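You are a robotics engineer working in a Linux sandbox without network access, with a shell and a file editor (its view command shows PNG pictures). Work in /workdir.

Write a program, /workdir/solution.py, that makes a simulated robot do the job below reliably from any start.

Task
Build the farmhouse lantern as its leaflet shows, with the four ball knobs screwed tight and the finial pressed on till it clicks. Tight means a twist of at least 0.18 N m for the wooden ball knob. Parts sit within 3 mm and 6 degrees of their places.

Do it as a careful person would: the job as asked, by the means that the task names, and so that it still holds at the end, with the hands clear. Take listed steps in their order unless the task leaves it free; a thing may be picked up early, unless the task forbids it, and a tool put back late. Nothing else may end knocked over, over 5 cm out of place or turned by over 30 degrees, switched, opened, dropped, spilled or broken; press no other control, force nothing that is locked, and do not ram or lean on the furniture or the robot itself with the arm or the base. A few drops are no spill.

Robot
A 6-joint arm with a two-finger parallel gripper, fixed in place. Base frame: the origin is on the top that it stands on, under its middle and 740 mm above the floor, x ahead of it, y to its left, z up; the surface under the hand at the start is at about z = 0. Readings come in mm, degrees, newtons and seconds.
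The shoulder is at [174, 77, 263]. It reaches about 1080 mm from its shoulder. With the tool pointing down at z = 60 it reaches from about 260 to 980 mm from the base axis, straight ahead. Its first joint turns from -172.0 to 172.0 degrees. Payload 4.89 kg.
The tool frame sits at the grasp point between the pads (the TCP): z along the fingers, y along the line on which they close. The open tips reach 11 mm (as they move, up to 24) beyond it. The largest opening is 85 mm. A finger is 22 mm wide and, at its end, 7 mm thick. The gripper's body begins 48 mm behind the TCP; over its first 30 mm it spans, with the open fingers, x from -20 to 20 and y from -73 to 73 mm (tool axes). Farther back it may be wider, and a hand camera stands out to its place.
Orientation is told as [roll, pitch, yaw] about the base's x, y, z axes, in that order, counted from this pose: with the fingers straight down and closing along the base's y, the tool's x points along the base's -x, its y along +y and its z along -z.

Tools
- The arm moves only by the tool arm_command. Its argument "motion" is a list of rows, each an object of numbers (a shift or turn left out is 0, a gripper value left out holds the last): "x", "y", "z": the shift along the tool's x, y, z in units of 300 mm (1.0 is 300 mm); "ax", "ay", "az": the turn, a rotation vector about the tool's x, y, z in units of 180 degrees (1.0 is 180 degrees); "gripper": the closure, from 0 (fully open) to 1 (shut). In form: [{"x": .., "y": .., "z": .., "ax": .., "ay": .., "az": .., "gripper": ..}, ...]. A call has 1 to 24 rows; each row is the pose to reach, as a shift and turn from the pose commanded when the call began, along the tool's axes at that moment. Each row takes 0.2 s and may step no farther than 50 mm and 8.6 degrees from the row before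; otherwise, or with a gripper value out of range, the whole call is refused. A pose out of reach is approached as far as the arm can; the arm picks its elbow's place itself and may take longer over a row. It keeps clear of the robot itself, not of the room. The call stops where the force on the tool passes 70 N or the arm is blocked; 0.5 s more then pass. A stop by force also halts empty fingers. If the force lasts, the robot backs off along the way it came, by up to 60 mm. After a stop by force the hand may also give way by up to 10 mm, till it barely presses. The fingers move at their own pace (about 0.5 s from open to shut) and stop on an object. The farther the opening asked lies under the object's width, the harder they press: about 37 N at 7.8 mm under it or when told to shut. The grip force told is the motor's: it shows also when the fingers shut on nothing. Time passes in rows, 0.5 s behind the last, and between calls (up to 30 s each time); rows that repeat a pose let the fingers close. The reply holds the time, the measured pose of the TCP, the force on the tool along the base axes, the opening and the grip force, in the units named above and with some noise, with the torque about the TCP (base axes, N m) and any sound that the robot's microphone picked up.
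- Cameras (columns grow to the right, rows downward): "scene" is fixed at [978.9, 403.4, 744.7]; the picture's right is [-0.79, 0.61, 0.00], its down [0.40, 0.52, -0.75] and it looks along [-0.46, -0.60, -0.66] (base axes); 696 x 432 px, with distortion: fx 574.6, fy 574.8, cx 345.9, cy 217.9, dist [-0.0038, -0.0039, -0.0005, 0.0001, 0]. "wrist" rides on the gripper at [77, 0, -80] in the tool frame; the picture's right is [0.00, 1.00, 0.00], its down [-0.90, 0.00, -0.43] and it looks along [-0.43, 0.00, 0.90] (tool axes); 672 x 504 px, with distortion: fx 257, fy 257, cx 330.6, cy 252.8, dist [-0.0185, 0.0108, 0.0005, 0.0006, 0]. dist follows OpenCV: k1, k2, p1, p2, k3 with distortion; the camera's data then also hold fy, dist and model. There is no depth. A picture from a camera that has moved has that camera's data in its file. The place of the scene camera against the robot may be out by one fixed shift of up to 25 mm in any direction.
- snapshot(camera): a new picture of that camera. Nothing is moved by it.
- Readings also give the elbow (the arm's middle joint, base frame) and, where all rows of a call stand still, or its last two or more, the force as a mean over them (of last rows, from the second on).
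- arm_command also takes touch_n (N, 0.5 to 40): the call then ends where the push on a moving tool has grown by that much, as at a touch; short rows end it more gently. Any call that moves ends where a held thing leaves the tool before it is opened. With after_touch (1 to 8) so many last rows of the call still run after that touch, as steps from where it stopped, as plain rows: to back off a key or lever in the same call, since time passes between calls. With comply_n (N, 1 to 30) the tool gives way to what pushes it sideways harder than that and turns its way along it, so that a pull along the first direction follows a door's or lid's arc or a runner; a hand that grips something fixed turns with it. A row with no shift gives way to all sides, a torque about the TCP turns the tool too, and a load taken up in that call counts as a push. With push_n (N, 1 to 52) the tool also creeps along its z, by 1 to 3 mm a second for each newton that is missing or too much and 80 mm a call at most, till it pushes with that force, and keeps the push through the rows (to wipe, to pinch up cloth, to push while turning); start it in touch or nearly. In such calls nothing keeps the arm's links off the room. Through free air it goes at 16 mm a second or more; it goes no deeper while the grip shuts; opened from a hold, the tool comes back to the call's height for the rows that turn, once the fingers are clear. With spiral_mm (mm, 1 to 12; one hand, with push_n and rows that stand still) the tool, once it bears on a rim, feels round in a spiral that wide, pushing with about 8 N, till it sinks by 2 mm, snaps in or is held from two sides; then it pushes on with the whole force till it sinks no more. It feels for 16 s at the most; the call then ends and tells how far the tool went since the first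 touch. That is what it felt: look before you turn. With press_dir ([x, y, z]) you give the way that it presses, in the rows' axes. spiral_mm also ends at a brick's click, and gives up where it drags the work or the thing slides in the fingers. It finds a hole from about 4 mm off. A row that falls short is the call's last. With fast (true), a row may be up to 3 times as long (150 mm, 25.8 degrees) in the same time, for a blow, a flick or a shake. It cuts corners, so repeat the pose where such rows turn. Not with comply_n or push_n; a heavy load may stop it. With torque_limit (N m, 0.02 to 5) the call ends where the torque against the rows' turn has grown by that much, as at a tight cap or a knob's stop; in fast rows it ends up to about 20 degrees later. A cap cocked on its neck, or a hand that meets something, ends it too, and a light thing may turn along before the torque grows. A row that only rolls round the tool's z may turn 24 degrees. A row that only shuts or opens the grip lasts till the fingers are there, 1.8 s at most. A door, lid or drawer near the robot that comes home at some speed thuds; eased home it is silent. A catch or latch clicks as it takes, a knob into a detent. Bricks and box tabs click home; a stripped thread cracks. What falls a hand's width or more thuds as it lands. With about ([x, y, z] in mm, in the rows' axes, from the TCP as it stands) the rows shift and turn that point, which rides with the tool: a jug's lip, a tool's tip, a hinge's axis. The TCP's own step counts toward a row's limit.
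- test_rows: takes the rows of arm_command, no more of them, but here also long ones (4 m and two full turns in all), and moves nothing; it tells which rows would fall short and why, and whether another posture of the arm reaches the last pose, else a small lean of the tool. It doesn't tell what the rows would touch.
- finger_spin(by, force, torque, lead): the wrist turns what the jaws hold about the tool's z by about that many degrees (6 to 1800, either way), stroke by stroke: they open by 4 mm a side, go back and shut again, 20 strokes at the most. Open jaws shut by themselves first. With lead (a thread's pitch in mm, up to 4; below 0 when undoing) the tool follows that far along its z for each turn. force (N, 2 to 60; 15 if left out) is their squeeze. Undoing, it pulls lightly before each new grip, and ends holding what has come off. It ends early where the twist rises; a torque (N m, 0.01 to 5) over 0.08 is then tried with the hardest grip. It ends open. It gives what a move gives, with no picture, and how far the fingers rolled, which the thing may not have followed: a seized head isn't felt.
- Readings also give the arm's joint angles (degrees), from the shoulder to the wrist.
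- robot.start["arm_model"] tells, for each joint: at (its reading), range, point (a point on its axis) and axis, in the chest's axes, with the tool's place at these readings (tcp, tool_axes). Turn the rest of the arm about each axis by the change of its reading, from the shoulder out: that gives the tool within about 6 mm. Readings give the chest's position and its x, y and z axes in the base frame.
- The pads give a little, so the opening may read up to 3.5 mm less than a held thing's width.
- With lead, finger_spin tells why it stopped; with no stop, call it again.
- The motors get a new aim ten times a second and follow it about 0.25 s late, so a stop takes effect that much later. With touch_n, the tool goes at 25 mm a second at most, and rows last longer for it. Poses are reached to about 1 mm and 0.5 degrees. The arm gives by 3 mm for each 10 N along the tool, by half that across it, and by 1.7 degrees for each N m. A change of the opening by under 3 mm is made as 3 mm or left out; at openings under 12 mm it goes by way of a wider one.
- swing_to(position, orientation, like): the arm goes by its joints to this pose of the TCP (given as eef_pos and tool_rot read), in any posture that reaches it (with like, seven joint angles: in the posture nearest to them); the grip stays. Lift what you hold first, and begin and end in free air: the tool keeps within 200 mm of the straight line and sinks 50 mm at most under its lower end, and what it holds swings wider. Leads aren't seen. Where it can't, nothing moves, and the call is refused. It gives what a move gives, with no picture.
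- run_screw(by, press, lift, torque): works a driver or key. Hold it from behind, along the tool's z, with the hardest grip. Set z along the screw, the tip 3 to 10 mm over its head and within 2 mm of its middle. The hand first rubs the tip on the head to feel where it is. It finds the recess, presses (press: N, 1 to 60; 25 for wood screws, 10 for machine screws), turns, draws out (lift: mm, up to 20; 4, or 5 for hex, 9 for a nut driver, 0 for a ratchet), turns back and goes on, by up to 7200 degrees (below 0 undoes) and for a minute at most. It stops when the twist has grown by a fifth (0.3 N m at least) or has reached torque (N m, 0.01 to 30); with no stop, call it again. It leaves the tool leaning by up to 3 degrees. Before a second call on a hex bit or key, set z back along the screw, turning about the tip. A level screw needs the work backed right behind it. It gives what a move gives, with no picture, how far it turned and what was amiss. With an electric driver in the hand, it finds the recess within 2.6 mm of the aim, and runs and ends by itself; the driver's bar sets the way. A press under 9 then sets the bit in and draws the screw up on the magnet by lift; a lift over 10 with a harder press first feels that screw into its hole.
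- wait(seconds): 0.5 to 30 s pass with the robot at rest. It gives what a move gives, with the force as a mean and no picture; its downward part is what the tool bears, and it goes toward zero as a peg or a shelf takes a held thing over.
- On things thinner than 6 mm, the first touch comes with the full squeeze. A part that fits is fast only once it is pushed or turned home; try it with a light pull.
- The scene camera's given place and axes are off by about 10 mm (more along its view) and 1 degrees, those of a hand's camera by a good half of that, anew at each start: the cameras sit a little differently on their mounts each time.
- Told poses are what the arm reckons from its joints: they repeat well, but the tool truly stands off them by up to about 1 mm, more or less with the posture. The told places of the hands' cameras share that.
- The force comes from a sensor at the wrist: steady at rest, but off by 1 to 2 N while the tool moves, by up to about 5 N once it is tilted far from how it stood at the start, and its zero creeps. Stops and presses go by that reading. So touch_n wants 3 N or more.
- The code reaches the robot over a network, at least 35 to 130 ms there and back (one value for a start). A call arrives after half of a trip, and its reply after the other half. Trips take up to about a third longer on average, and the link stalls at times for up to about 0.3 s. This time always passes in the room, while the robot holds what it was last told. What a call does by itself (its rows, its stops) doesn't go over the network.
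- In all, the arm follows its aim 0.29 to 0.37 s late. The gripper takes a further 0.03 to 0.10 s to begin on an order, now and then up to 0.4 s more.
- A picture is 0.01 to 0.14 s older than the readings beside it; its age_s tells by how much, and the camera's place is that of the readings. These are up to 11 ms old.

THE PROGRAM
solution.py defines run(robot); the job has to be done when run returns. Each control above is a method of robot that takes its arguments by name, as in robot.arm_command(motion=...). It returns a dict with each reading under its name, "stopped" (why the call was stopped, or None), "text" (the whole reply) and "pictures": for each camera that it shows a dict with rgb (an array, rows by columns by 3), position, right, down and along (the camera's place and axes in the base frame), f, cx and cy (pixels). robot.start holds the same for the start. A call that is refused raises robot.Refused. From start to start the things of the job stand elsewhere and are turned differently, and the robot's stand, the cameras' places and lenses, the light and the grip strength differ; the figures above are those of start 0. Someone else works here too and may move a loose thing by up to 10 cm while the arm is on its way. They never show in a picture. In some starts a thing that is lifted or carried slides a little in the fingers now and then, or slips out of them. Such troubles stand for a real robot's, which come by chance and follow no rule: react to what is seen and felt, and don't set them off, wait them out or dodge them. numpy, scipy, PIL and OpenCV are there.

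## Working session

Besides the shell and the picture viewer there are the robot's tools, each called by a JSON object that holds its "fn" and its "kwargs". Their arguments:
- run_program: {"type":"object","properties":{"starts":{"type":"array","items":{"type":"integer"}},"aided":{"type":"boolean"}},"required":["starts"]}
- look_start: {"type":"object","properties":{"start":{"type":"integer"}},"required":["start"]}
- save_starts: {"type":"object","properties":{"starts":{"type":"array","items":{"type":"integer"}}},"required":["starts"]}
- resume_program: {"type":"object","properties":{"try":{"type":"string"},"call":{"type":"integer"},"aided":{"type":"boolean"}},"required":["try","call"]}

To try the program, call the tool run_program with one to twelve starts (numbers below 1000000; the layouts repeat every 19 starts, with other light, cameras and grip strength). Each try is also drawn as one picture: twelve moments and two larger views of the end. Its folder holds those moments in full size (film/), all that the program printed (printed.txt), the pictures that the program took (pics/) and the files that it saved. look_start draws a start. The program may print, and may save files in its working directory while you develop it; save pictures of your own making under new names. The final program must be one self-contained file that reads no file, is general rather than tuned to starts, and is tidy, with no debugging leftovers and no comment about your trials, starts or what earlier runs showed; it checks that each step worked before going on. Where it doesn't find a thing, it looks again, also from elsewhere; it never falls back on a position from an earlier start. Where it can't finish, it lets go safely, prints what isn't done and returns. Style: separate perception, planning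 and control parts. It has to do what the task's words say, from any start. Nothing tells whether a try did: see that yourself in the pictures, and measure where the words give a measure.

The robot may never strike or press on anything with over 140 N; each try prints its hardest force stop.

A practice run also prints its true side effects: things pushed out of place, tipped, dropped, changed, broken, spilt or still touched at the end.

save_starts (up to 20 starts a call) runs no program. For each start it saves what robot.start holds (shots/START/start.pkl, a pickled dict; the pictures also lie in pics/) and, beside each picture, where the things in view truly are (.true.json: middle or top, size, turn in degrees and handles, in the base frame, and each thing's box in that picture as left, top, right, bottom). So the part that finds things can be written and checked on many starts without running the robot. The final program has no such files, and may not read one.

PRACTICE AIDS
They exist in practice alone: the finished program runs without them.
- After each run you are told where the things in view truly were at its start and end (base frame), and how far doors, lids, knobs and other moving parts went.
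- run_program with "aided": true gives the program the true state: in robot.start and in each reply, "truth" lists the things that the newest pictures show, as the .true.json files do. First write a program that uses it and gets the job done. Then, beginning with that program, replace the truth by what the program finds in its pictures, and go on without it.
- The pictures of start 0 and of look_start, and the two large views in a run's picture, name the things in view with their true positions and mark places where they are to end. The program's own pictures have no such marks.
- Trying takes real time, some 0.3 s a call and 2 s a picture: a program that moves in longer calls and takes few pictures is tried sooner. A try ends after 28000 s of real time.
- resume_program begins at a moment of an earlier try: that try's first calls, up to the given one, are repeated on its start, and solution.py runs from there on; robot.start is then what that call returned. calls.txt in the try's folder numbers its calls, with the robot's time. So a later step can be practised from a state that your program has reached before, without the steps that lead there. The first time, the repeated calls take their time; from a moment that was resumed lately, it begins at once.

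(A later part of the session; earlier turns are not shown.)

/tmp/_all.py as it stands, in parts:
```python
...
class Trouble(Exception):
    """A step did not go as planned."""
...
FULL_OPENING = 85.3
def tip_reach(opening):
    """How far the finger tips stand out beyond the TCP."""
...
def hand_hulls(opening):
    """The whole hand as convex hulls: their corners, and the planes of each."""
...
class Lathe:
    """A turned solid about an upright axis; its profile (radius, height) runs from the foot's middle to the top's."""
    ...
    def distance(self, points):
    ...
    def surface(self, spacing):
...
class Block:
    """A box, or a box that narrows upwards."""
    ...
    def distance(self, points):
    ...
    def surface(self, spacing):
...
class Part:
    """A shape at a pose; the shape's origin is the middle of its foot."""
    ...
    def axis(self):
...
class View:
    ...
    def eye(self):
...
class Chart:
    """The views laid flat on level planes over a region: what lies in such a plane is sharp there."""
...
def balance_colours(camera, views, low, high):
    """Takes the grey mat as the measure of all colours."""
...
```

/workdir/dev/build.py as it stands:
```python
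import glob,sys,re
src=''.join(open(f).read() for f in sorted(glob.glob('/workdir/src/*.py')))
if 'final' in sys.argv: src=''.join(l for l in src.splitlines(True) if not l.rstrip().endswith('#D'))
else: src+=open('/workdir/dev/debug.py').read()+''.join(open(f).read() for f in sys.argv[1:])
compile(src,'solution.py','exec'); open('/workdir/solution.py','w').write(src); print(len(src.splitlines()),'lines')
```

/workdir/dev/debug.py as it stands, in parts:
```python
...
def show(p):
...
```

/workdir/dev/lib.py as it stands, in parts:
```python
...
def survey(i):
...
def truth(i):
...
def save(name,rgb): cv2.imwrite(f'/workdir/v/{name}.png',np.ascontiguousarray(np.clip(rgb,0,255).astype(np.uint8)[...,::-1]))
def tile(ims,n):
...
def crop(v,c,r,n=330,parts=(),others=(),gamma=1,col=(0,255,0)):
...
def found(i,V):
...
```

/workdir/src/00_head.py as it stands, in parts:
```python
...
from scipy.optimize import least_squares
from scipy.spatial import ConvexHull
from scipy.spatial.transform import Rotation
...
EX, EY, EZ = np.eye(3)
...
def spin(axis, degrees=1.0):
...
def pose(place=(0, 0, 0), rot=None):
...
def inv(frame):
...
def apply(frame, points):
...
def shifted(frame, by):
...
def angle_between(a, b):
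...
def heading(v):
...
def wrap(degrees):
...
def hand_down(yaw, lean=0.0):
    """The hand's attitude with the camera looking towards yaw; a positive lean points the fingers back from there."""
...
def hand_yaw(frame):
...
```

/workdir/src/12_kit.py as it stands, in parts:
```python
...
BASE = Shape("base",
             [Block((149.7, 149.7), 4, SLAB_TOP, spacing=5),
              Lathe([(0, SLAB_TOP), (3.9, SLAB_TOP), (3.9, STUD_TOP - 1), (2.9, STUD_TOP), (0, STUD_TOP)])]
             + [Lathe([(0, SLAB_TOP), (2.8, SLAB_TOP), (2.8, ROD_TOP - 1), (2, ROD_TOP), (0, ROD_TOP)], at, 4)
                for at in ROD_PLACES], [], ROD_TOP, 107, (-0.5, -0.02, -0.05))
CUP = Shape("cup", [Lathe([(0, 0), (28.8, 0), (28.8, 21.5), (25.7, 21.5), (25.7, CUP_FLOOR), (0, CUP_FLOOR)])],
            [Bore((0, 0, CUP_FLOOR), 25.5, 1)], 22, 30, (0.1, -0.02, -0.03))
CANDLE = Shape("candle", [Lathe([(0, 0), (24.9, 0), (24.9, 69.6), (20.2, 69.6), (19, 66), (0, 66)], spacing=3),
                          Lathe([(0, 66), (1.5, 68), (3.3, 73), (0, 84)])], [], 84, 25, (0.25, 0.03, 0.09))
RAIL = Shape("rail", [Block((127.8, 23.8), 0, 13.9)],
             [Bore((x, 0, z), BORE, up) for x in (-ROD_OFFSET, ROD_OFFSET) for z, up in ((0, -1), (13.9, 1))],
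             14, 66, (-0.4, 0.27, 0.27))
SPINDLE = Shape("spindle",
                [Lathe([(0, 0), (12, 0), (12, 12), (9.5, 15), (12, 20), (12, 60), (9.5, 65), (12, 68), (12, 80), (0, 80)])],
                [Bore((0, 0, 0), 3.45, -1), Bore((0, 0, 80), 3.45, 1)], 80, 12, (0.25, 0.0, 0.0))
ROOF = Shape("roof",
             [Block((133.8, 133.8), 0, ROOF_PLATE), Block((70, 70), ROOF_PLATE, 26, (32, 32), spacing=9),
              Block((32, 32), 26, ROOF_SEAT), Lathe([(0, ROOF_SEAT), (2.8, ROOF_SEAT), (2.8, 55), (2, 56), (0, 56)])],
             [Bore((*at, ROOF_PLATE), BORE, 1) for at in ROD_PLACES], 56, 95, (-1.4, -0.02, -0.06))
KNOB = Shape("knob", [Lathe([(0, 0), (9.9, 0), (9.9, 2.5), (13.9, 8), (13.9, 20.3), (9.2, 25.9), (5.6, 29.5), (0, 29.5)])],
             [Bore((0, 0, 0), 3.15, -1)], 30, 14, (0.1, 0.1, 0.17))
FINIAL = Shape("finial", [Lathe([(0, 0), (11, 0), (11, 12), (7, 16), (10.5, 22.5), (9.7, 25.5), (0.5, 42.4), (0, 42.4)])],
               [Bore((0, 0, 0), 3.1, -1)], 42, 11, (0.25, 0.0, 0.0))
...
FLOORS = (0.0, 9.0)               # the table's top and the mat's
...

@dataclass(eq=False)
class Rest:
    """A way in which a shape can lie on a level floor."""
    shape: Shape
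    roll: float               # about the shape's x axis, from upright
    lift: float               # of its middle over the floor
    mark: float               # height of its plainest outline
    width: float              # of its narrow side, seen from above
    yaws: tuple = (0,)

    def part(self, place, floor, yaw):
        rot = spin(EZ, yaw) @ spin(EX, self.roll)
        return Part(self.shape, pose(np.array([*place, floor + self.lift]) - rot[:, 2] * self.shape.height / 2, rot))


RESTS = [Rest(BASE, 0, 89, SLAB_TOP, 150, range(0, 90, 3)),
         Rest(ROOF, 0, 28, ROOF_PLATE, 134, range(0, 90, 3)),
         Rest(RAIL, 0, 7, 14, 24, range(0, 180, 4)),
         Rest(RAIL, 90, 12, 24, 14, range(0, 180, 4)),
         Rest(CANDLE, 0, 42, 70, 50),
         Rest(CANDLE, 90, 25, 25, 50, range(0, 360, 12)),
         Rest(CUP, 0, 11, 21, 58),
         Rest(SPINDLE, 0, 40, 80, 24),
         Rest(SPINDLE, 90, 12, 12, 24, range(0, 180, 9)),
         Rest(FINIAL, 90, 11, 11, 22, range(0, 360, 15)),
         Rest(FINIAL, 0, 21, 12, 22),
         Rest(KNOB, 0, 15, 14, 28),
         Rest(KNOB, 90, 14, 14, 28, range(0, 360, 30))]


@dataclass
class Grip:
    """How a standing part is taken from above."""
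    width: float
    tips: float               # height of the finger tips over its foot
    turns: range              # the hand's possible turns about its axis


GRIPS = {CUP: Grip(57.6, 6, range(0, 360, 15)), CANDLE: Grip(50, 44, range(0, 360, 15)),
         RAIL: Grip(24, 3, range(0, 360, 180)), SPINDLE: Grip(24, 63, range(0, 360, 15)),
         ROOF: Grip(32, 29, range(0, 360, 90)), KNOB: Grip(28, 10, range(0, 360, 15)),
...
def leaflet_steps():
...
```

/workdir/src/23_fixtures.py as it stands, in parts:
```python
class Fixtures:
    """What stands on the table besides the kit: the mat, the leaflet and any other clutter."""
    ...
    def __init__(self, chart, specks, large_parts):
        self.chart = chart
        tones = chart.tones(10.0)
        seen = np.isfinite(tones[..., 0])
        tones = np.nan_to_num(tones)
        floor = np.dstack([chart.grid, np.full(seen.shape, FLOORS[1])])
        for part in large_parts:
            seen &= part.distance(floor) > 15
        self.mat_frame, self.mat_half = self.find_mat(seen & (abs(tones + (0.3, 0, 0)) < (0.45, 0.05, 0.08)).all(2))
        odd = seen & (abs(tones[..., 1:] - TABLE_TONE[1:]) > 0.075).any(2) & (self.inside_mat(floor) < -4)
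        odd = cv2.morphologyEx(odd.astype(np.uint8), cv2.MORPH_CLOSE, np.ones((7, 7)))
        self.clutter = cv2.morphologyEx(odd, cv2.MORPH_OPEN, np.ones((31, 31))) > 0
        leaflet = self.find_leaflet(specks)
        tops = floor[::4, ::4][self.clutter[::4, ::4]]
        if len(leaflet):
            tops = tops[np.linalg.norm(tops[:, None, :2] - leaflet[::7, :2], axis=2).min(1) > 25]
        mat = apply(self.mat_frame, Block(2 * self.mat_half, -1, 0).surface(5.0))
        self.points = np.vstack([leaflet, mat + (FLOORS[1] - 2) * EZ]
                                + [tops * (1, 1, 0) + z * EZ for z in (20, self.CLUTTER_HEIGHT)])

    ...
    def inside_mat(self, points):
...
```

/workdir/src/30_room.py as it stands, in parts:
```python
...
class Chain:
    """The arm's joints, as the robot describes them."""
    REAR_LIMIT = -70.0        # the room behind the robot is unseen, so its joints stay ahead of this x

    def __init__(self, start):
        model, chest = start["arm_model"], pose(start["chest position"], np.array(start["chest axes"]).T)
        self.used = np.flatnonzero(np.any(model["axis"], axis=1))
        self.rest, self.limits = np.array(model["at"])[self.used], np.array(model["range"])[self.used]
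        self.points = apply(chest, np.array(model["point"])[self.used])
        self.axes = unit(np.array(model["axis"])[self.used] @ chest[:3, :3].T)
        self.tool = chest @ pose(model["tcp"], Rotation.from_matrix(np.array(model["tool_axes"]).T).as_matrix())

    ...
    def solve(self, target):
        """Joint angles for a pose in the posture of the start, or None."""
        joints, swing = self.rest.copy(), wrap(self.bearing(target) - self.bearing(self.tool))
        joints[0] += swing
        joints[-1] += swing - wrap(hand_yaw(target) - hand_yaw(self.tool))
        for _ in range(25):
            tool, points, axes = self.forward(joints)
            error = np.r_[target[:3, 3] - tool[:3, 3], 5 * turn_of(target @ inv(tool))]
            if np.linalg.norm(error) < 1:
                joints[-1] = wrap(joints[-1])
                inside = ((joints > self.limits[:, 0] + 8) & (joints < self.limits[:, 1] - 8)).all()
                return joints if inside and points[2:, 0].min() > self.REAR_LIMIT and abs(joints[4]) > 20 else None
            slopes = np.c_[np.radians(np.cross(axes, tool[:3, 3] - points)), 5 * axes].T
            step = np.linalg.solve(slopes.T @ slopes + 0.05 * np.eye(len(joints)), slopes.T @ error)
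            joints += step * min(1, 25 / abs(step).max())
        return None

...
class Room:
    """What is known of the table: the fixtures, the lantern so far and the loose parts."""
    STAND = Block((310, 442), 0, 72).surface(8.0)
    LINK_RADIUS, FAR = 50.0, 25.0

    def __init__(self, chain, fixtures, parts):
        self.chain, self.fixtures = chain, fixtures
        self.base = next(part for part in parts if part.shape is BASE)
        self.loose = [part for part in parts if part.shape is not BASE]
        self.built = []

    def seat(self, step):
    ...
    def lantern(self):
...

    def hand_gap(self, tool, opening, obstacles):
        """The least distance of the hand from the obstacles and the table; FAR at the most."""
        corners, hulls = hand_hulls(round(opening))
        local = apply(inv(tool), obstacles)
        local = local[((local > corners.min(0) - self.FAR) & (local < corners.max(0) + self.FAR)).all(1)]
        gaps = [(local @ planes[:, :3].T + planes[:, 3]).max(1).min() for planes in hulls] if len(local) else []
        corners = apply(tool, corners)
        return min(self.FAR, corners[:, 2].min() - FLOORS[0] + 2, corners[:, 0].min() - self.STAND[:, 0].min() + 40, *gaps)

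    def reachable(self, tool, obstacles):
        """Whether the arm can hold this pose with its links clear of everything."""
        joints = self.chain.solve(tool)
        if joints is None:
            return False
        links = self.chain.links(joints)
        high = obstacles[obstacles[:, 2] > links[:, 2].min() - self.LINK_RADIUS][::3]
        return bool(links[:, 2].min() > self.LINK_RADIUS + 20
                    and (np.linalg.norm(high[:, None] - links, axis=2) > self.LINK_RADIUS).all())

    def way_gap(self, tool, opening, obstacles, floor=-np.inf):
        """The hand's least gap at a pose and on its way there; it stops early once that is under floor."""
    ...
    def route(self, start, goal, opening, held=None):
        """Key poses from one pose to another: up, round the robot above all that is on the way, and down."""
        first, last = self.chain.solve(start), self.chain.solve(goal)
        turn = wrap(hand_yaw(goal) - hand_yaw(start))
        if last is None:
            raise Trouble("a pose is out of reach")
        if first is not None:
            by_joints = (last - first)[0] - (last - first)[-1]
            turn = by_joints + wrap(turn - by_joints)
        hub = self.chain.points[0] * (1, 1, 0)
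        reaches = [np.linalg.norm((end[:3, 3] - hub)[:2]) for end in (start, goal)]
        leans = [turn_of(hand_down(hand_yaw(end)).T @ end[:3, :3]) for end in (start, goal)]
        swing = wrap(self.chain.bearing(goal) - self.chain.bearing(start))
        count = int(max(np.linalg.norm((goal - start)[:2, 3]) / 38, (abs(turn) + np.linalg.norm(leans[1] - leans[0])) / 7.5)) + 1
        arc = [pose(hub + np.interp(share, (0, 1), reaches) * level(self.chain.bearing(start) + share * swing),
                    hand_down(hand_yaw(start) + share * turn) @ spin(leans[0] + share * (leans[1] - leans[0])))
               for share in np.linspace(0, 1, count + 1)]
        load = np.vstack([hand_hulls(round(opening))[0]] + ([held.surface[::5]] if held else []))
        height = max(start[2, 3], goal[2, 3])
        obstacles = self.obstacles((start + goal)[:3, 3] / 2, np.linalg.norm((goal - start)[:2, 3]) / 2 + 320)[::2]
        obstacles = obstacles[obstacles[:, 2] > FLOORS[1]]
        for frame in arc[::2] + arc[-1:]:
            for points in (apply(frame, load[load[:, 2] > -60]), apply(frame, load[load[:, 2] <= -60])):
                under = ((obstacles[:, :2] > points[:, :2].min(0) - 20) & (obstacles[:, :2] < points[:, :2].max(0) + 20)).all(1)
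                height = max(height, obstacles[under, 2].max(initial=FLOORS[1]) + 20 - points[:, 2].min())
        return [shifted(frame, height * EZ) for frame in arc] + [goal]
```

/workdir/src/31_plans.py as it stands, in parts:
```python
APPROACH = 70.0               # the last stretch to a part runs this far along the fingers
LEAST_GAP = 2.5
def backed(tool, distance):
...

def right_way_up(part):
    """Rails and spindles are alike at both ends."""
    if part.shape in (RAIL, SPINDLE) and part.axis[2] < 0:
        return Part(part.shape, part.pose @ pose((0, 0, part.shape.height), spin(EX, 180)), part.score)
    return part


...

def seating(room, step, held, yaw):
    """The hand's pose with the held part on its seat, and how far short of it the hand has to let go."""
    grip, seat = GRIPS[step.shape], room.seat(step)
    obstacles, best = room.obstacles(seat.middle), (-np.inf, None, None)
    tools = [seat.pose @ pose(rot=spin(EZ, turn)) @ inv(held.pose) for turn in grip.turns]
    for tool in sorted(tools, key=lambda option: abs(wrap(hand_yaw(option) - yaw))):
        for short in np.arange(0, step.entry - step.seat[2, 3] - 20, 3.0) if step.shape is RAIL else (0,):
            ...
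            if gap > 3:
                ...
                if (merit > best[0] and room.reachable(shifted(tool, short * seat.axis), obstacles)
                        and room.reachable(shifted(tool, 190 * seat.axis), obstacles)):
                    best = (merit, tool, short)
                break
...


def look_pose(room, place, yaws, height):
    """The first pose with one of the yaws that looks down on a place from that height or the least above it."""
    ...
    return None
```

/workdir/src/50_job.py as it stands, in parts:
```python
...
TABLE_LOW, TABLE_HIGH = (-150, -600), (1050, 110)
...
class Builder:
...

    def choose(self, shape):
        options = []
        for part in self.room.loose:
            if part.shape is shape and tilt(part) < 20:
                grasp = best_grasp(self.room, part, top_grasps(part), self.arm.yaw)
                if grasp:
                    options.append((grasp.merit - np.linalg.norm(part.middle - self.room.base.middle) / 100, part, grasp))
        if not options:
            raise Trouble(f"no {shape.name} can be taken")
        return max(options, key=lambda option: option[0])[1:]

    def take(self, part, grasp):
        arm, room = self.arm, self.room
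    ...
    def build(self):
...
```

View /workdir/v/a.png

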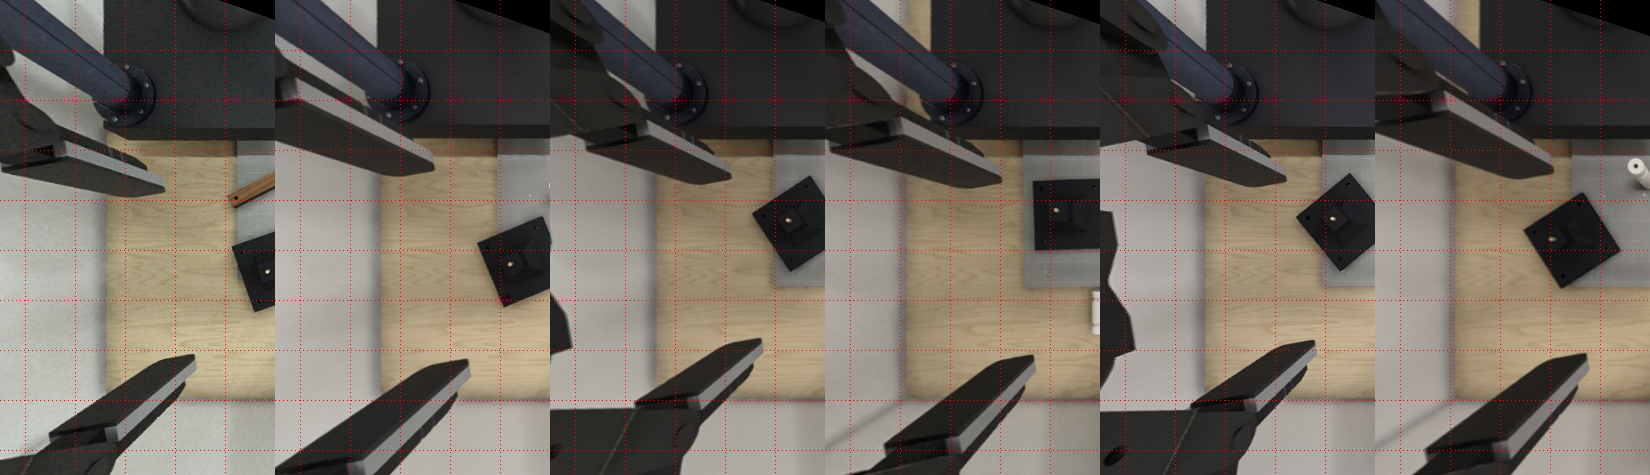

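```bash
cd /workdir
python - <<'E'
s=open('src/30_room.py').read()
s=s.replace("REAR_LIMIT = -70.0 ","REAR_LIMIT = -120.0")
s=s.replace("inside = ((joints > self.limits[:, 0] + 8) & (joints < self.limits[:, 1] - 8)).all()","inside = ((joints > self.limits[:, 0] + self.SPARE) & (joints < self.limits[:, 1] - self.SPARE)).all()\n                inside &= joints[2] > self.STRETCHED")
s=s.replace("\n\n    def __init__(self, start):","\n    SPARE, STRETCHED = np.array([5, 5, 4, 5, 5, 12]), 12.0\n\n    def __init__(self, start):")
s=s.replace("STAND = Block((310, 442), 0, 72).surface(8.0)","STAND = np.vstack([Block((370, 442), 0, 72).surface(8.0) - 30 * EX,\n                       Lathe([(0, 72), (36, 72), (36, 800), (0, 800)], (-153, -145)).surface(12.0)])")
s=s.replace("corners[:, 0].min() - self.STAND[:, 0].min() + 40","corners[:, 0].min() - self.STAND[:, 0].min()")
a=s.index("        height = max(start[2, 3], goal[2, 3])")
s=s[:a]+'''        obstacles = self.obstacles((start + goal)[:3, 3] / 2, np.linalg.norm((goal - start)[:2, 3]) / 2 + 320)[::2]
        obstacles = obstacles[(obstacles[:, 2] > FLOORS[1]) & (obstacles[:, 2] < 320)]
        heights = np.zeros(len(arc))
        for index, frame in enumerate(arc):
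            for points in (apply(frame, load[load[:, 2] > -60]), apply(frame, load[load[:, 2] <= -60])):
                under = ((obstacles[:, :2] > points[:, :2].min(0) - 18) & (obstacles[:, :2] < points[:, :2].max(0) + 18)).all(1)
                heights[index] = max(heights[index], obstacles[under, 2].max(initial=30) + 20 - points[:, 2].min())
        heights = ndimage.maximum_filter1d(heights, 3)
        heights[[0, -1]] = np.maximum(heights[[0, -1]], (start[2, 3], goal[2, 3]))
        heights = (heights - 35 * abs(np.arange(len(arc)) - np.arange(len(arc))[:, None])).max(1)
        heights = np.minimum(np.maximum.accumulate(heights), np.maximum.accumulate(heights[::-1])[::-1])
        return [shifted(frame, height * EZ) for frame, height in zip(arc, heights)] + [goal]
'''
open('src/30_room.py','w').write(s)

s=open('src/12_kit.py').read()
a=s.index("@dataclass\nclass Grip");b=s.index("@dataclass\nclass Step")
s=s[:a]+'''@dataclass
class Grip:
    """How a part is taken."""
    width: float
    tips: float               # height of the finger tips over its foot, when it stands
    turns: range              # the hand's possible turns about its axis
    waist: float = None       # where along its axis it is taken, when it lies


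ROUND = range(0, 360, 15)
GRIPS = {CUP: Grip(57.6, 6, ROUND, 14), CANDLE: Grip(50, 44, ROUND, 40), SPINDLE: Grip(24, 63, ROUND, 45),
         KNOB: Grip(28, 10, ROUND, 16), FINIAL: Grip(22, 4, ROUND, 13.5),
         RAIL: Grip(24, 3, range(0, 360, 180)), ROOF: Grip(32, 29, range(0, 360, 90))}


'''+s[b:]
open('src/12_kit.py','w').write(s)

s=open('src/31_plans.py').read()
a=s.index("@dataclass\nclass Grasp");b=s.index("def seating")
s=s[:a]+'''@dataclass
class Grasp:
    """A hold on a part."""
    hand: np.ndarray          # in the part's frame
    width: float
    opening: float
    merit: float


def tilt(part):
    return angle_between(part.axis, EZ)


def tidied(part):
    """The same part in a plainer frame: right way up where both ends are alike, and with y level if it is round."""
    frame, shape = part.pose, part.shape
    if shape in (RAIL, SPINDLE) and part.axis[2] < 0:
        frame = frame @ pose((0, 0, shape.height), spin(EX, 180))
    if shape in GRIPS and GRIPS[shape].turns is ROUND:
        frame = pose(frame[:3, 3], spin(EZ, heading(frame[:3, 2])) @ spin(EY, angle_between(frame[:3, 2], EZ)))
    return Part(shape, frame, part.score)


def holds(point, rot, depth, width, merit):
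    """Grasps of one point with the tips that far beyond it, with a wide and a narrow opening."""
    hand = pose(point, rot) @ pose((0, 0, depth - tip_reach(width)))
    return [Grasp(hand, width, width + spare, merit + spare / 4) for spare in (18, 10)]


def top_grasps(part, leans=(0,), shifts=(0,)):
    """Holds on a standing part."""
    grip = GRIPS[part.shape]
    return [grasp for turn in grip.turns for lean in leans for shift in shifts for higher in (0, 3)
            for grasp in holds((shift, 0, grip.tips + higher + 7), hand_down(turn, lean),
                               (7 - 11 * abs(np.sin(np.radians(lean)))) / np.cos(np.radians(lean)), grip.width,
                               -2 * higher - abs(lean) / 3 - abs(shift) / 5)]


def side_grasps(part, new_tilt):
    """Holds across a round part that does not stand; the hand's lean is shared between now and the new tilt."""
    grip, now = GRIPS[part.shape], tilt(part)
    return [grasp for off in (0, -5, 5, -10, 10, -20, 20, -32, 32, -45, 45) for turn in (0, 180)
            for depth in (2.5, 4, 6, 9, 13) if depth < grip.width / 2 and abs(now - new_tilt) / 2 + abs(off) < 62
            for grasp in holds((0, 0, grip.waist), spin(EY, off - (now + new_tilt) / 2) @ hand_down(turn), depth,
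                               grip.width, depth / 2 - abs(off) / 8)]


def edge_grasps(part):
    """Holds on the faces of a rail that stands on its narrow side."""
    roll = spin(EX, -90 * np.sign(part.pose[2, 1]))
    return [grasp for turn in (0, 180) for lean in (0, -15, 15) for shift in (0, -20, 20)
            for grasp in holds((shift, 7 * np.sign(part.pose[2, 1]), RAIL.height / 2), roll @ hand_down(turn, lean), 4,
                               RAIL.height, -abs(lean) / 2 - abs(shift) / 5)]


def best_grasp(room, part, grasps, yaw):
    """The grasp with the best mix of merit, room for the hand and a short turn from yaw; None if there is none."""
    obstacles, best = room.obstacles(part.middle, without=part), None
    for grasp in grasps:
        grasp.merit -= abs(wrap(hand_yaw(part.pose @ grasp.hand) - yaw)) / 90
    for grasp in sorted(grasps, key=lambda option: -option.merit):
        tool = part.pose @ grasp.hand
        needed = max(LEAST_GAP, best.merit - grasp.merit if best else 0)
        if needed < 10 and room.hand_gap(tool, grasp.width, obstacles) > LEAST_GAP:
            gap = min(room.way_gap(tool, grasp.opening, obstacles, needed, 1.5), 10)
            if gap > needed and room.reachable(tool, obstacles) and room.reachable(backed(tool, APPROACH), obstacles):
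                grasp.merit += gap
                best = grasp
    return best


def direct_grasp(room, part, yaw):
    """A grasp with which the part can go straight on to the lantern."""
    if tilt(part) > 22:
        return None
    return best_grasp(room, part, top_grasps(part, (0, -12, 12), (0, -18, 18)) if part.shape is RAIL else top_grasps(part), yaw)


def resting(shape, rot, place):
    """A part so turned, with its middle over a place and its lowest point at the place's height."""
    frame = pose(-rot[:, 2] * shape.height / 2 * (1, 1, 0), rot)
    return Part(shape, shifted(frame, place - apply(frame, shape.surface)[:, 2].min() * EZ))


def landing(room, part, hand, opening, rot, yaw):
    """A free, flat place near by where the part can be set down turned like rot; None if there is none."""
    shape, fixtures = part.shape, room.fixtures
    spots = apply(fixtures.mat_frame, [(x, y, FLOORS[1]) for x in np.arange(-fixtures.mat_half[0], fixtures.mat_half[0], 25)
                                       for y in np.arange(-fixtures.mat_half[1], fixtures.mat_half[1], 25)])
    spots = spots[fixtures.inside_mat(spots) > shape.radius + 20]
    things = room.obstacles(part.middle, 2000, part)
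    things = things[things[:, 2] > FLOORS[1]]
    space = cKDTree(things[:, :2]).query(spots[:, :2])[0]
    reach = np.linalg.norm(spots[:, :2] - room.chain.points[0, :2], axis=1)
    cost = np.linalg.norm(spots - part.middle, axis=1) / 5 - np.minimum(space, 130) + np.maximum(abs(reach - 590) - 150, 0)
    for spot in spots[np.argsort(cost)][:40]:
        obstacles = room.obstacles(spot, without=part)
        options = [resting(shape, spin(EZ, turn) @ rot, spot) for turn in range(0, 360, 30)]
        for down in sorted(options, key=lambda option: abs(wrap(hand_yaw(option.pose @ hand) - yaw))):
            tool = down.pose @ hand
            if (down.distance(things).min() > 25 and room.way_gap(tool, opening, obstacles, 2.5, 12) > 2.5
                    and room.reachable(tool, obstacles) and room.reachable(backed(tool, APPROACH), obstacles)
                    and (tilt(down) < 60 or angle_between(down.axis, spot - room.chain.points[0]) > 60)):
                return down
    return None


def clears_floor(shape, rot, grasp):
    tool = resting(shape, rot, np.zeros(3)).pose @ grasp.hand
    return apply(tool, hand_hulls(round(grasp.width))[0])[:, 2].min() > 1.5


def shifting(room, part, yaw):
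    """For a part that can't be taken as it is: a grasp, and the turn in which to set it down elsewhere."""
    if tilt(part) <= 22:
        options = [(top_grasps(part, (0, -15, 15, -30, 30), (0, -25, 25) if part.shape is RAIL else (0,)), np.eye(3))]
    elif part.shape is RAIL:
        options = [(edge_grasps(part), spin(EX, 46 * np.sign(part.pose[2, 1])))]
    elif part.shape is ROOF:
        options = [(top_grasps(part, (0, -15, 15, -30, 30)), np.eye(3))]
    else:
        options = [(side_grasps(part, new_tilt), spin(EY, new_tilt)) for new_tilt in (0, 90)]
    for grasps, rot in options:
        grasp = best_grasp(room, part, [grasp for grasp in grasps if clears_floor(part.shape, rot, grasp)], yaw)
        if grasp:
            return grasp, rot
    return None, None


'''+s[b:]
a=s.index("def look_pose")
s=s[:a]+'''def look_pose(room, place, yaws, distance):
    """The first pose with one of the yaws that looks at a place from that distance or the least beyond it."""
    obstacles = room.obstacles(place)
    for away in np.arange(distance, 300, 30):
        for lean, yaw in itertools.product((0, -20, 20), yaws):
            tool = backed(pose(place, hand_down(yaw, lean)), away)
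            if room.hand_gap(tool, FULL_OPENING, obstacles) > 15 and room.reachable(tool, obstacles):
                return tool
    return None
'''
open('src/31_plans.py','w').write(s)
s=open('src/30_room.py').read()
a=s.index("    def hand_gap");b=s.index("    def reachable")
s=s[:a]+'''    def hand_gap(self, tool, opening, obstacles):
        """The least distance of the hand from the obstacles, FAR at the most; mat and table count only at a touch."""
        corners, hulls = hand_hulls(round(opening))
        local = apply(inv(tool), obstacles)
        close = ((local > corners.min(0) - self.FAR) & (local < corners.max(0) + self.FAR)).all(1)
        gaps = np.min([(local[close] @ planes[:, :3].T + planes[:, 3]).max(1) for planes in hulls], axis=0)
        on_mat = obstacles[close, 2] == FLOORS[1]
        corners = apply(tool, corners)
        if min(corners[:, 2].min() - FLOORS[0], gaps[on_mat].min(initial=self.FAR)) < self.FLOOR_GAP:
            return 0.0
        return min(gaps[~on_mat].min(initial=self.FAR), corners[:, 0].min() - self.STAND[:, 0].min())

'''+s[b:]
s=s.replace("LINK_RADIUS, FAR = 50.0, 25.0","LINK_RADIUS, FAR, FLOOR_GAP = 50.0, 25.0, 0.9")
open('src/30_room.py','w').write(s)
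s=open('src/31_plans.py').read()
s=s.replace("needed, 1.5), 10)","needed), 10)").replace("room.way_gap(tool, opening, obstacles, 2.5, 12) > 2.5","room.way_gap(tool, opening, obstacles, 15) > 15")
open('src/31_plans.py','w').write(s)
s=open('src/23_fixtures.py').read()
s=s.replace('''        mat = apply(self.mat_frame, Block(2 * self.mat_half, -1, 0).surface(5.0))
        self.points = np.vstack([leaflet, mat + (FLOORS[1] - 2) * EZ]''','''        mat = Block(2 * self.mat_half, 0, FLOORS[1]).surface(4.0)
        self.points = np.vstack([leaflet, apply(self.mat_frame, mat[mat[:, 2] == FLOORS[1]])]''')
open('src/23_fixtures.py','w').write(s)
s=open('src/00_head.py').read()
s=s.replace("import ConvexHull","import ConvexHull, cKDTree")
open('src/00_head.py','w').write(s)
s=open('src/50_job.py').read()
s=s.replace("right_way_up","tidied")
open('src/50_job.py','w').write(s)
E
cat > dev/t8.py <<'E'
exec(open('/workdir/dev/lib.py').read())
lo,hi=TABLE_LOW,TABLE_HIGH
for i in map(int,sys.argv[1:]):
    cam,V,sp=survey(i); balance_colours(cam,V,lo,hi); F=found(i,V)
    st=pickle.load(open(f'/workdir/shots/{i}/start.pkl','rb'))
    room=Room(Chain(st),Fixtures(Chart(V,lo,hi),sp,[p for p in F if p.shape in (BASE,ROOF)]),[tidied(p) for p in F])
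    out=[];t=time.time();yaw=0
    for step in leaflet_steps():
        m=''
        for k in range(3):
            opts=[(direct_grasp(room,p,yaw),p) for p in room.loose if p.shape is step.shape]
            good=[o for o in opts if o[0]]
            if good or not opts: break
            p=opts[0][1]; g,rot=shifting(room,p,yaw)
            if not g: m+='NOGRASP(%s)'%show(p);break
            d=landing(room,p,g.hand,g.opening,rot,yaw)
            if not d: m+='NOLAND';break
            m+='>%d(%.0f,l%d)'%(tilt(d),g.merit,angle_between((p.pose@g.hand)[:3,2],-EZ)); room.loose.remove(p)
            if p.shape is RAIL: d=resting(RAIL,spin(EZ,heading(d.pose[:,0])),d.middle*(1,1,0)+9*EZ)
            room.loose.append(tidied(d))
        if good:
            g,p=max(good,key=lambda o:o[0].merit-np.linalg.norm(o[1].middle-room.base.middle)/100); room.loose.remove(p); m+='%.0f'%g.merit; hand=g.hand
        else: m+='--'; hand=top_grasps(room.seat(step))[0].hand
        try: tool,short=seating(room,step,Part(step.shape,inv(hand)),yaw); m+='/%d'%short if short else ''; yaw=hand_yaw(tool)
        except Trouble: m+='/X'
        out.append(step.shape.name[:2]+m); room.built.append(step)
    print(i,'%.0fs'%(time.time()-t),*out)
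E
export OMP_NUM_THREADS=1 OPENBLAS_NUM_THREADS=1; python dev/t8.py 0 1 2 3 4 5 6 7 8 >/tmp/a.txt & python dev/t8.py 9 10 11 12 13 14 15 16 17 18 > /tmp/b.txt; wait; cat /tmp/a.txt /tmp/b.txt
```

```text
0 13s cu14 ca14 ra14/84 ra14/84 ra14/69 ra14/69 sp14 sp14 sp14 sp14 ra10 ra7 ra3 ra14 ro14 kn14 kn14 kn14 kn14 fi>0(14,l34)14
1 12s cu14 ca14 ra14/84 ra14/84 ra14/69 ra14/69 sp14 sp14 sp14 sp14 ra14 ra11 ra1 ra10 ro14 kn14 kn14 kn14 kn8 fi>0(15,l45)14
2 6s cu14 ca14 ra14/84 ra14/84 ra14/69 ra14/69 sp14 sp14 sp14 sp14 ra14 ra14 ra14 ra1 ro14 kn14 kn14 kn14 kn14 fi>90(19,l0)>0(15,l40)14
3 7s cu14 ca14 ra14/84 ra14/84 ra14/69 ra14/69 sp14 sp14 sp14 sp14 ra14 ra14 ra7 raNOGRASP(rail [ 273.6 -113.1    6.3] tilt 0.7 hd 176.0 sc 0.79)-- ro14 kn14 kn14 kn14 kn14 fi>90(15,l0)>0(14,l35)14
4 4s cu14 ca14 ra14/84 ra14/84 ra14/69 ra14/69 sp14 sp14 sp14 sp14 ra14 ra14 ra14 ra10 ro14 kn14 kn14 kn14 kn14 fi>0(14,l39)14
5 14s cu14 ca14 ra14/84 ra14/84 ra14/69 ra14/69 sp14 sp14 sp14 sp14 ra14 ra14 ra14 ra>0(4,l20)14 ro14 kn14 kn14 kn14 kn14 fi>0(15,l43)14
6 4s cu14 ca14 ra14/84 ra14/84 ra14/69 ra14/69 sp14 sp14 sp14 sp14 ra14 ra14 ra14 ra14 ro14 kn14 kn14 kn14 kn14 fiNOGRASP(finial [ 930.1 -167.3   11.1] tilt 89.5 hd -53.6 sc 0.67)--
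7 8s cu14 ca14 ra14/84 ra14/84 ra14/69 ra14/69 sp14 sp14 sp14 sp14 ra14 ra9 ra8 ra14 ro14 kn14 kn14 kn14 kn14 fi>0(14,l38)14
8 19s cu14 ca14 ra14/84 ra14/84 ra14/69 ra14/69 sp14 sp14 sp14 sp14 ra14 ra14 ra2 ra>0(4,l14)14 ro14 kn14 kn14 kn14 kn14 fi>0(15,l39)14
9 6s cu14 ca14 ra14/84 ra14/84 ra14/69 ra14/69 sp14 sp14 sp14 sp14 ra14 ra12 ra14 ra10 ro14 kn14 kn14 kn14 kn14 fi>90(19,l0)>90(19,l0)>90(19,l0)--
10 6s cu14 ca14 ra14/84 ra14/84 ra14/69 ra14/69 sp14 sp14 sp14 sp14 ra13 ra14 ra14 ra10 ro14 kn14 kn14 kn14 kn>90(17,l2)>90(19,l0)>90(19,l0)-- fi>90(19,l0)>0(15,l50)14
11 11s cu14 ca14 ra14/84 ra14/84 ra14/69 ra14/69 sp14 sp14 sp14 sp>90(13,l20)>0(16,l45)14 ra14 ra14 ra6 raNOGRASP(rail [ 173.3 -119.1   13.7] tilt 7.2 hd 88.9 sc 0.78)-- ro14 kn14 kn14 kn14 kn>90(18,l0)>0(16,l35)14 fi>0(14,l34)14
12 5s cu14 ca14 ra14/84 ra14/84 ra14/69 ra14/69 sp14 sp14 sp14 sp14 ra14 ra14 ra13 ra10 ro14 kn14 kn14/X kn>0(17,l45)14 kn>0(16,l45)14 fi>0(14,l35)14
13 5s cu14 ca14 ra14/84 ra14/84 ra14/69 ra14/69 sp14 sp14 sp14 sp14 ra14 ra14 ra14 ra10 ro14 kn14 kn14 kn14 kn14 fi>0(15,l34)14
14 16s cu14 ca14 ra14/84 ra14/84 ra14/69 ra14/69 sp14 sp14 sp14 sp14 ra14 ra14 ra4 ra>0(0,l14)14 ro14 kn14 kn14 kn14 kn14 fi>90(18,l0)>0(16,l45)14
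15 17s cu14 ca14 ra14/84 ra12/84 ra14/69 ra12/69 sp14 sp14 sp14 sp14 ra14 ra10 raNOLAND-- raNOLAND-- ro14 kn14 kn14 kn14 kn-- fi>0(14,l40)14
16 9s cu14 ca14 ra14/84 ra14/84 ra14/69 ra13/69 sp14 sp14 sp14 sp14 ra14 ra14 ra10 raNOLAND-- ro14 kn14 kn14 kn14 knNOGRASP(knob [ 675.2 -496.9   14.5] tilt 89.9 hd -93.8 sc 0.50)-- fi>90(19,l0)>0(15,l45)14
17 9s cu14 ca14 ra14/84 ra14/84 ra14/69 ra14/69 sp14 sp14 sp14 sp14 ra14 ra14 ra14 ra14 ro14 kn14 kn14 kn14 kn>0(9,l14)14 fi>0(15,l34)14
18 14s cu14 ca14 ra14/84 ra14/84 ra14/69 ra14/69 sp14 sp14 sp14 sp14 ra14 ra14 ra14 ra>0(4,l24)14 ro14 kn14 kn14 kn14 kn8 fi>90(18,l0)>0(15,l45)14
```

```bash
cd /workdir; python - <<'E'
exec(open('/workdir/dev/lib.py').read())
print([(t['centre'],t['yaw'],t['tilt']) for t in truth(11) if 'rail' in t['name']])
cam,V,sp=survey(11)
ims=[crop(V[k],(160,-130,30),130,420) for k in (12,8,9,10)]
cam,V,sp=survey(16)
ims+=[crop(V[k],(675,-497,14),90,420) for k in (4,3)]
cam,V,sp=survey(6)
ims+=[crop(V[k],(930,-167,14),110,420) for k in (1,2)]
save('a',tile(ims,4))
E
```

```text
[([268.0, -83.0, 12.0], 128.0, 5), ([542.0, -177.0, 16.0], 24.0, 0), ([173.0, -118.0, 15.0], -91.0, 7), ([721.0, -139.0, 16.0], -107.0, 0), ([196.0, -282.0, 16.0], -179.0, 0), ([566.0, -276.0, 16.0], 177.0, 0), ([197.0, -463.0, 16.0], -178.0, 0), ([567.0, -333.0, 16.0], 176.0, 0)]
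```

View /workdir/v/a.png

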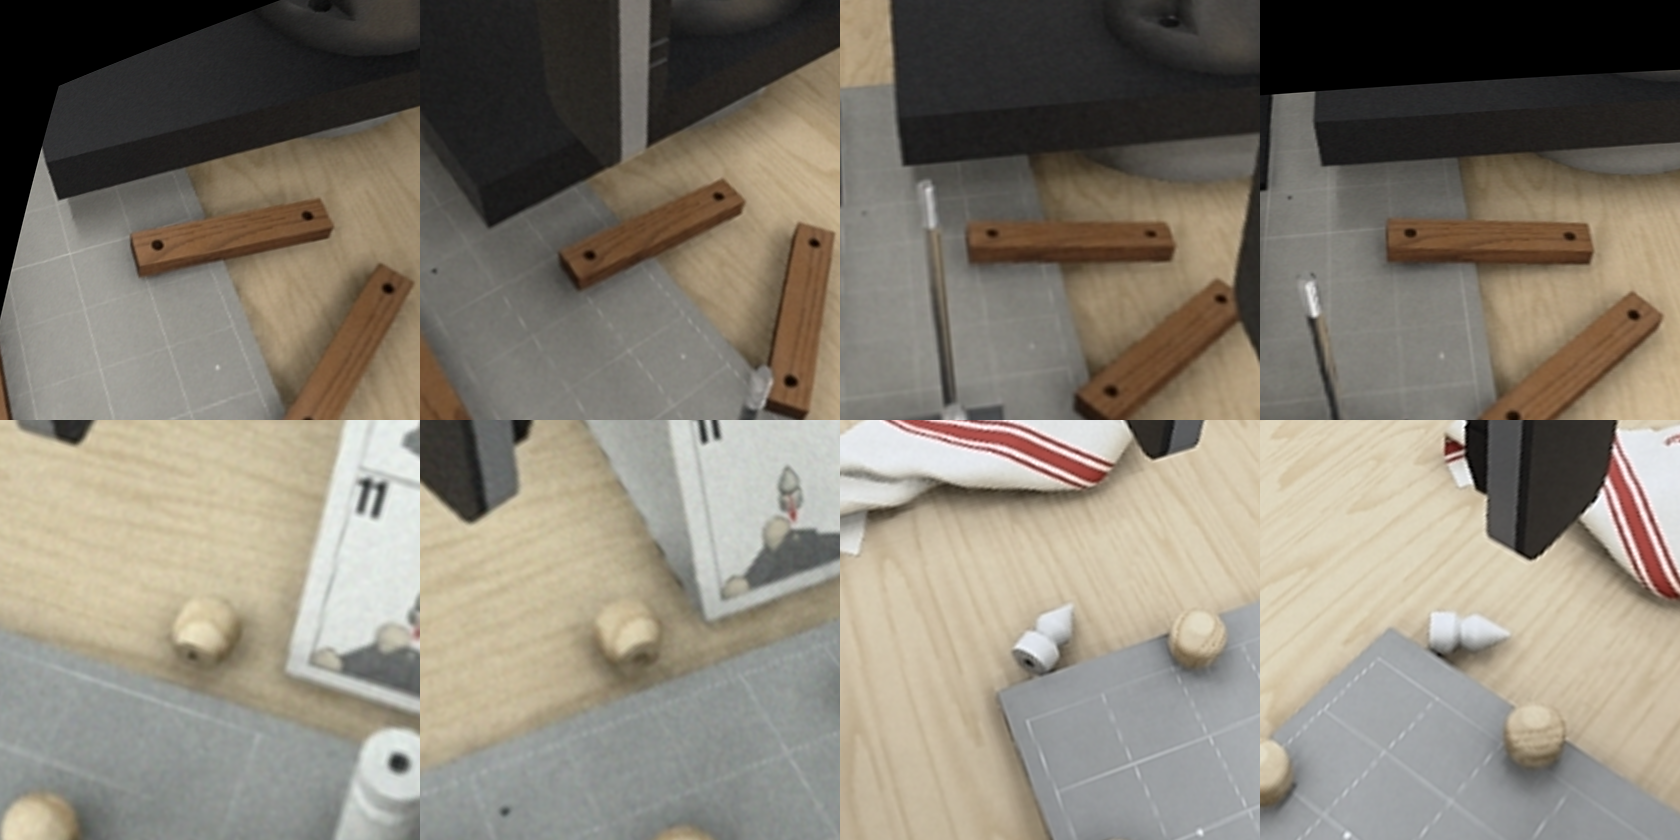

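```bash
cd /workdir
python - <<'E'
s=open('src/31_plans.py').read()
s=s.replace("room.reachable(shifted(tool, 190 * seat.axis), obstacles)","room.reachable(shifted(tool, (ROD_TOP + 25 - step.seat[2, 3]) * seat.axis), obstacles)")
open('src/31_plans.py','w').write(s)
s=open('src/50_job.py').read()
a=s.index("    def choose");b=s.index("    def take")
s=s[:a]+'''    def choose(self, shape):
        options = []
        for part in self.room.loose:
            grasp = direct_grasp(self.room, part, self.arm.yaw) if part.shape is shape else None
            if grasp:
                options.append((grasp.merit - np.linalg.norm(part.middle - self.room.base.middle) / 100, part, grasp))
        if not options:
            raise Trouble(f"no {shape.name} can be taken")
        return max(options, key=lambda option: option[0])[1:]

'''+s[b:]
open('src/50_job.py','w').write(s)
E
python dev/build.py
```

```text
1418 lines
```

{"fn": "run_program", "kwargs": {"starts": [4]}}

```text
start 4: the program ran to its end; ended at 354 s after 185 calls; force stops 0; side effects: none; picture: runs/010_start4/film.png
truly, at the start (base frame, mm): slate lantern base middle [437.0, -246.0, 98.0], turned -180.0 degrees; candle cup middle [482.0, -401.0, 20.0], turned -180.0 degrees; flameless candle middle [392.0, -401.0, 51.0], turned -180.0 degrees; lantern rail middle [286.0, -122.0, 16.0], turned 39.0 degrees; lantern rail middle [756.0, -172.0, 16.0], turned -3.0 degrees; lantern rail middle [274.0, -216.0, 16.0], turned 5.0 degrees; lantern rail middle [622.0, -217.0, 16.0], turned 177.0 degrees; white spindle middle [322.0, -435.0, 49.0], turned -54.0 degrees; white spindle middle [552.0, -442.0, 49.0], turned -51.0 degrees; white spindle middle [228.0, -455.0, 49.0],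 turned 74.0 degrees; white spindle middle [653.0, -450.0, 49.0], turned 111.0 degrees; lantern rail middle [97.0, -318.0, 16.0], turned -16.0 degrees; lantern rail middle [622.0, -274.0, 16.0], turned 176.0 degrees; lantern rail middle [247.0, -371.0, 16.0], turned 177.0 degrees; lantern rail middle [662.0, -357.0, 16.0], turned -137.0 degrees; lantern roof middle [84.0, -439.0, 37.0], turned 90.0 degrees
truly, at the end (base frame, mm): slate lantern base middle [437.0, -246.0, 98.0], turned -180.0 degrees; candle cup middle [437.0, -246.0, 42.0], turned -165.0 degrees; flameless candle middle [437.0, -246.0, 85.0], turned -158.0 degrees; lantern rail middle [286.0, -122.0, 16.0], turned 39.0 degrees; lantern rail middle [487.0, -245.0, 146.0], turned -89.0 degrees; lantern rail middle [437.0, -196.0, 38.0], turned 0.0 degrees; lantern rail middle [437.0, -296.0, 38.0], turned -180.0 degrees; white spindle middle [487.0, -195.0, 99.0], turned -51.0 degrees; white spindle middle [387.0, -197.0, 99.0], turned -56.0 degrees; white spindle middle [487.0, -296.0, 99.0], turned 70.0 degrees; white spindle middle [388.0, -296.0, 99.0], turned 118.0 degrees; lantern rail middle [97.0, -318.0, 16.0], turned -16.0 degrees; lantern rail middle [387.0, -246.0, 52.0], turned 90.0 degrees; lantern rail middle [387.0, -246.0, 146.0], turned 90.0 degrees; lantern rail middle [487.0, -246.0, 52.0], turned -90.0 degrees; lantern roof middle [84.0, -439.0, 37.0], turned 90.0 degrees
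the rail was missed
```

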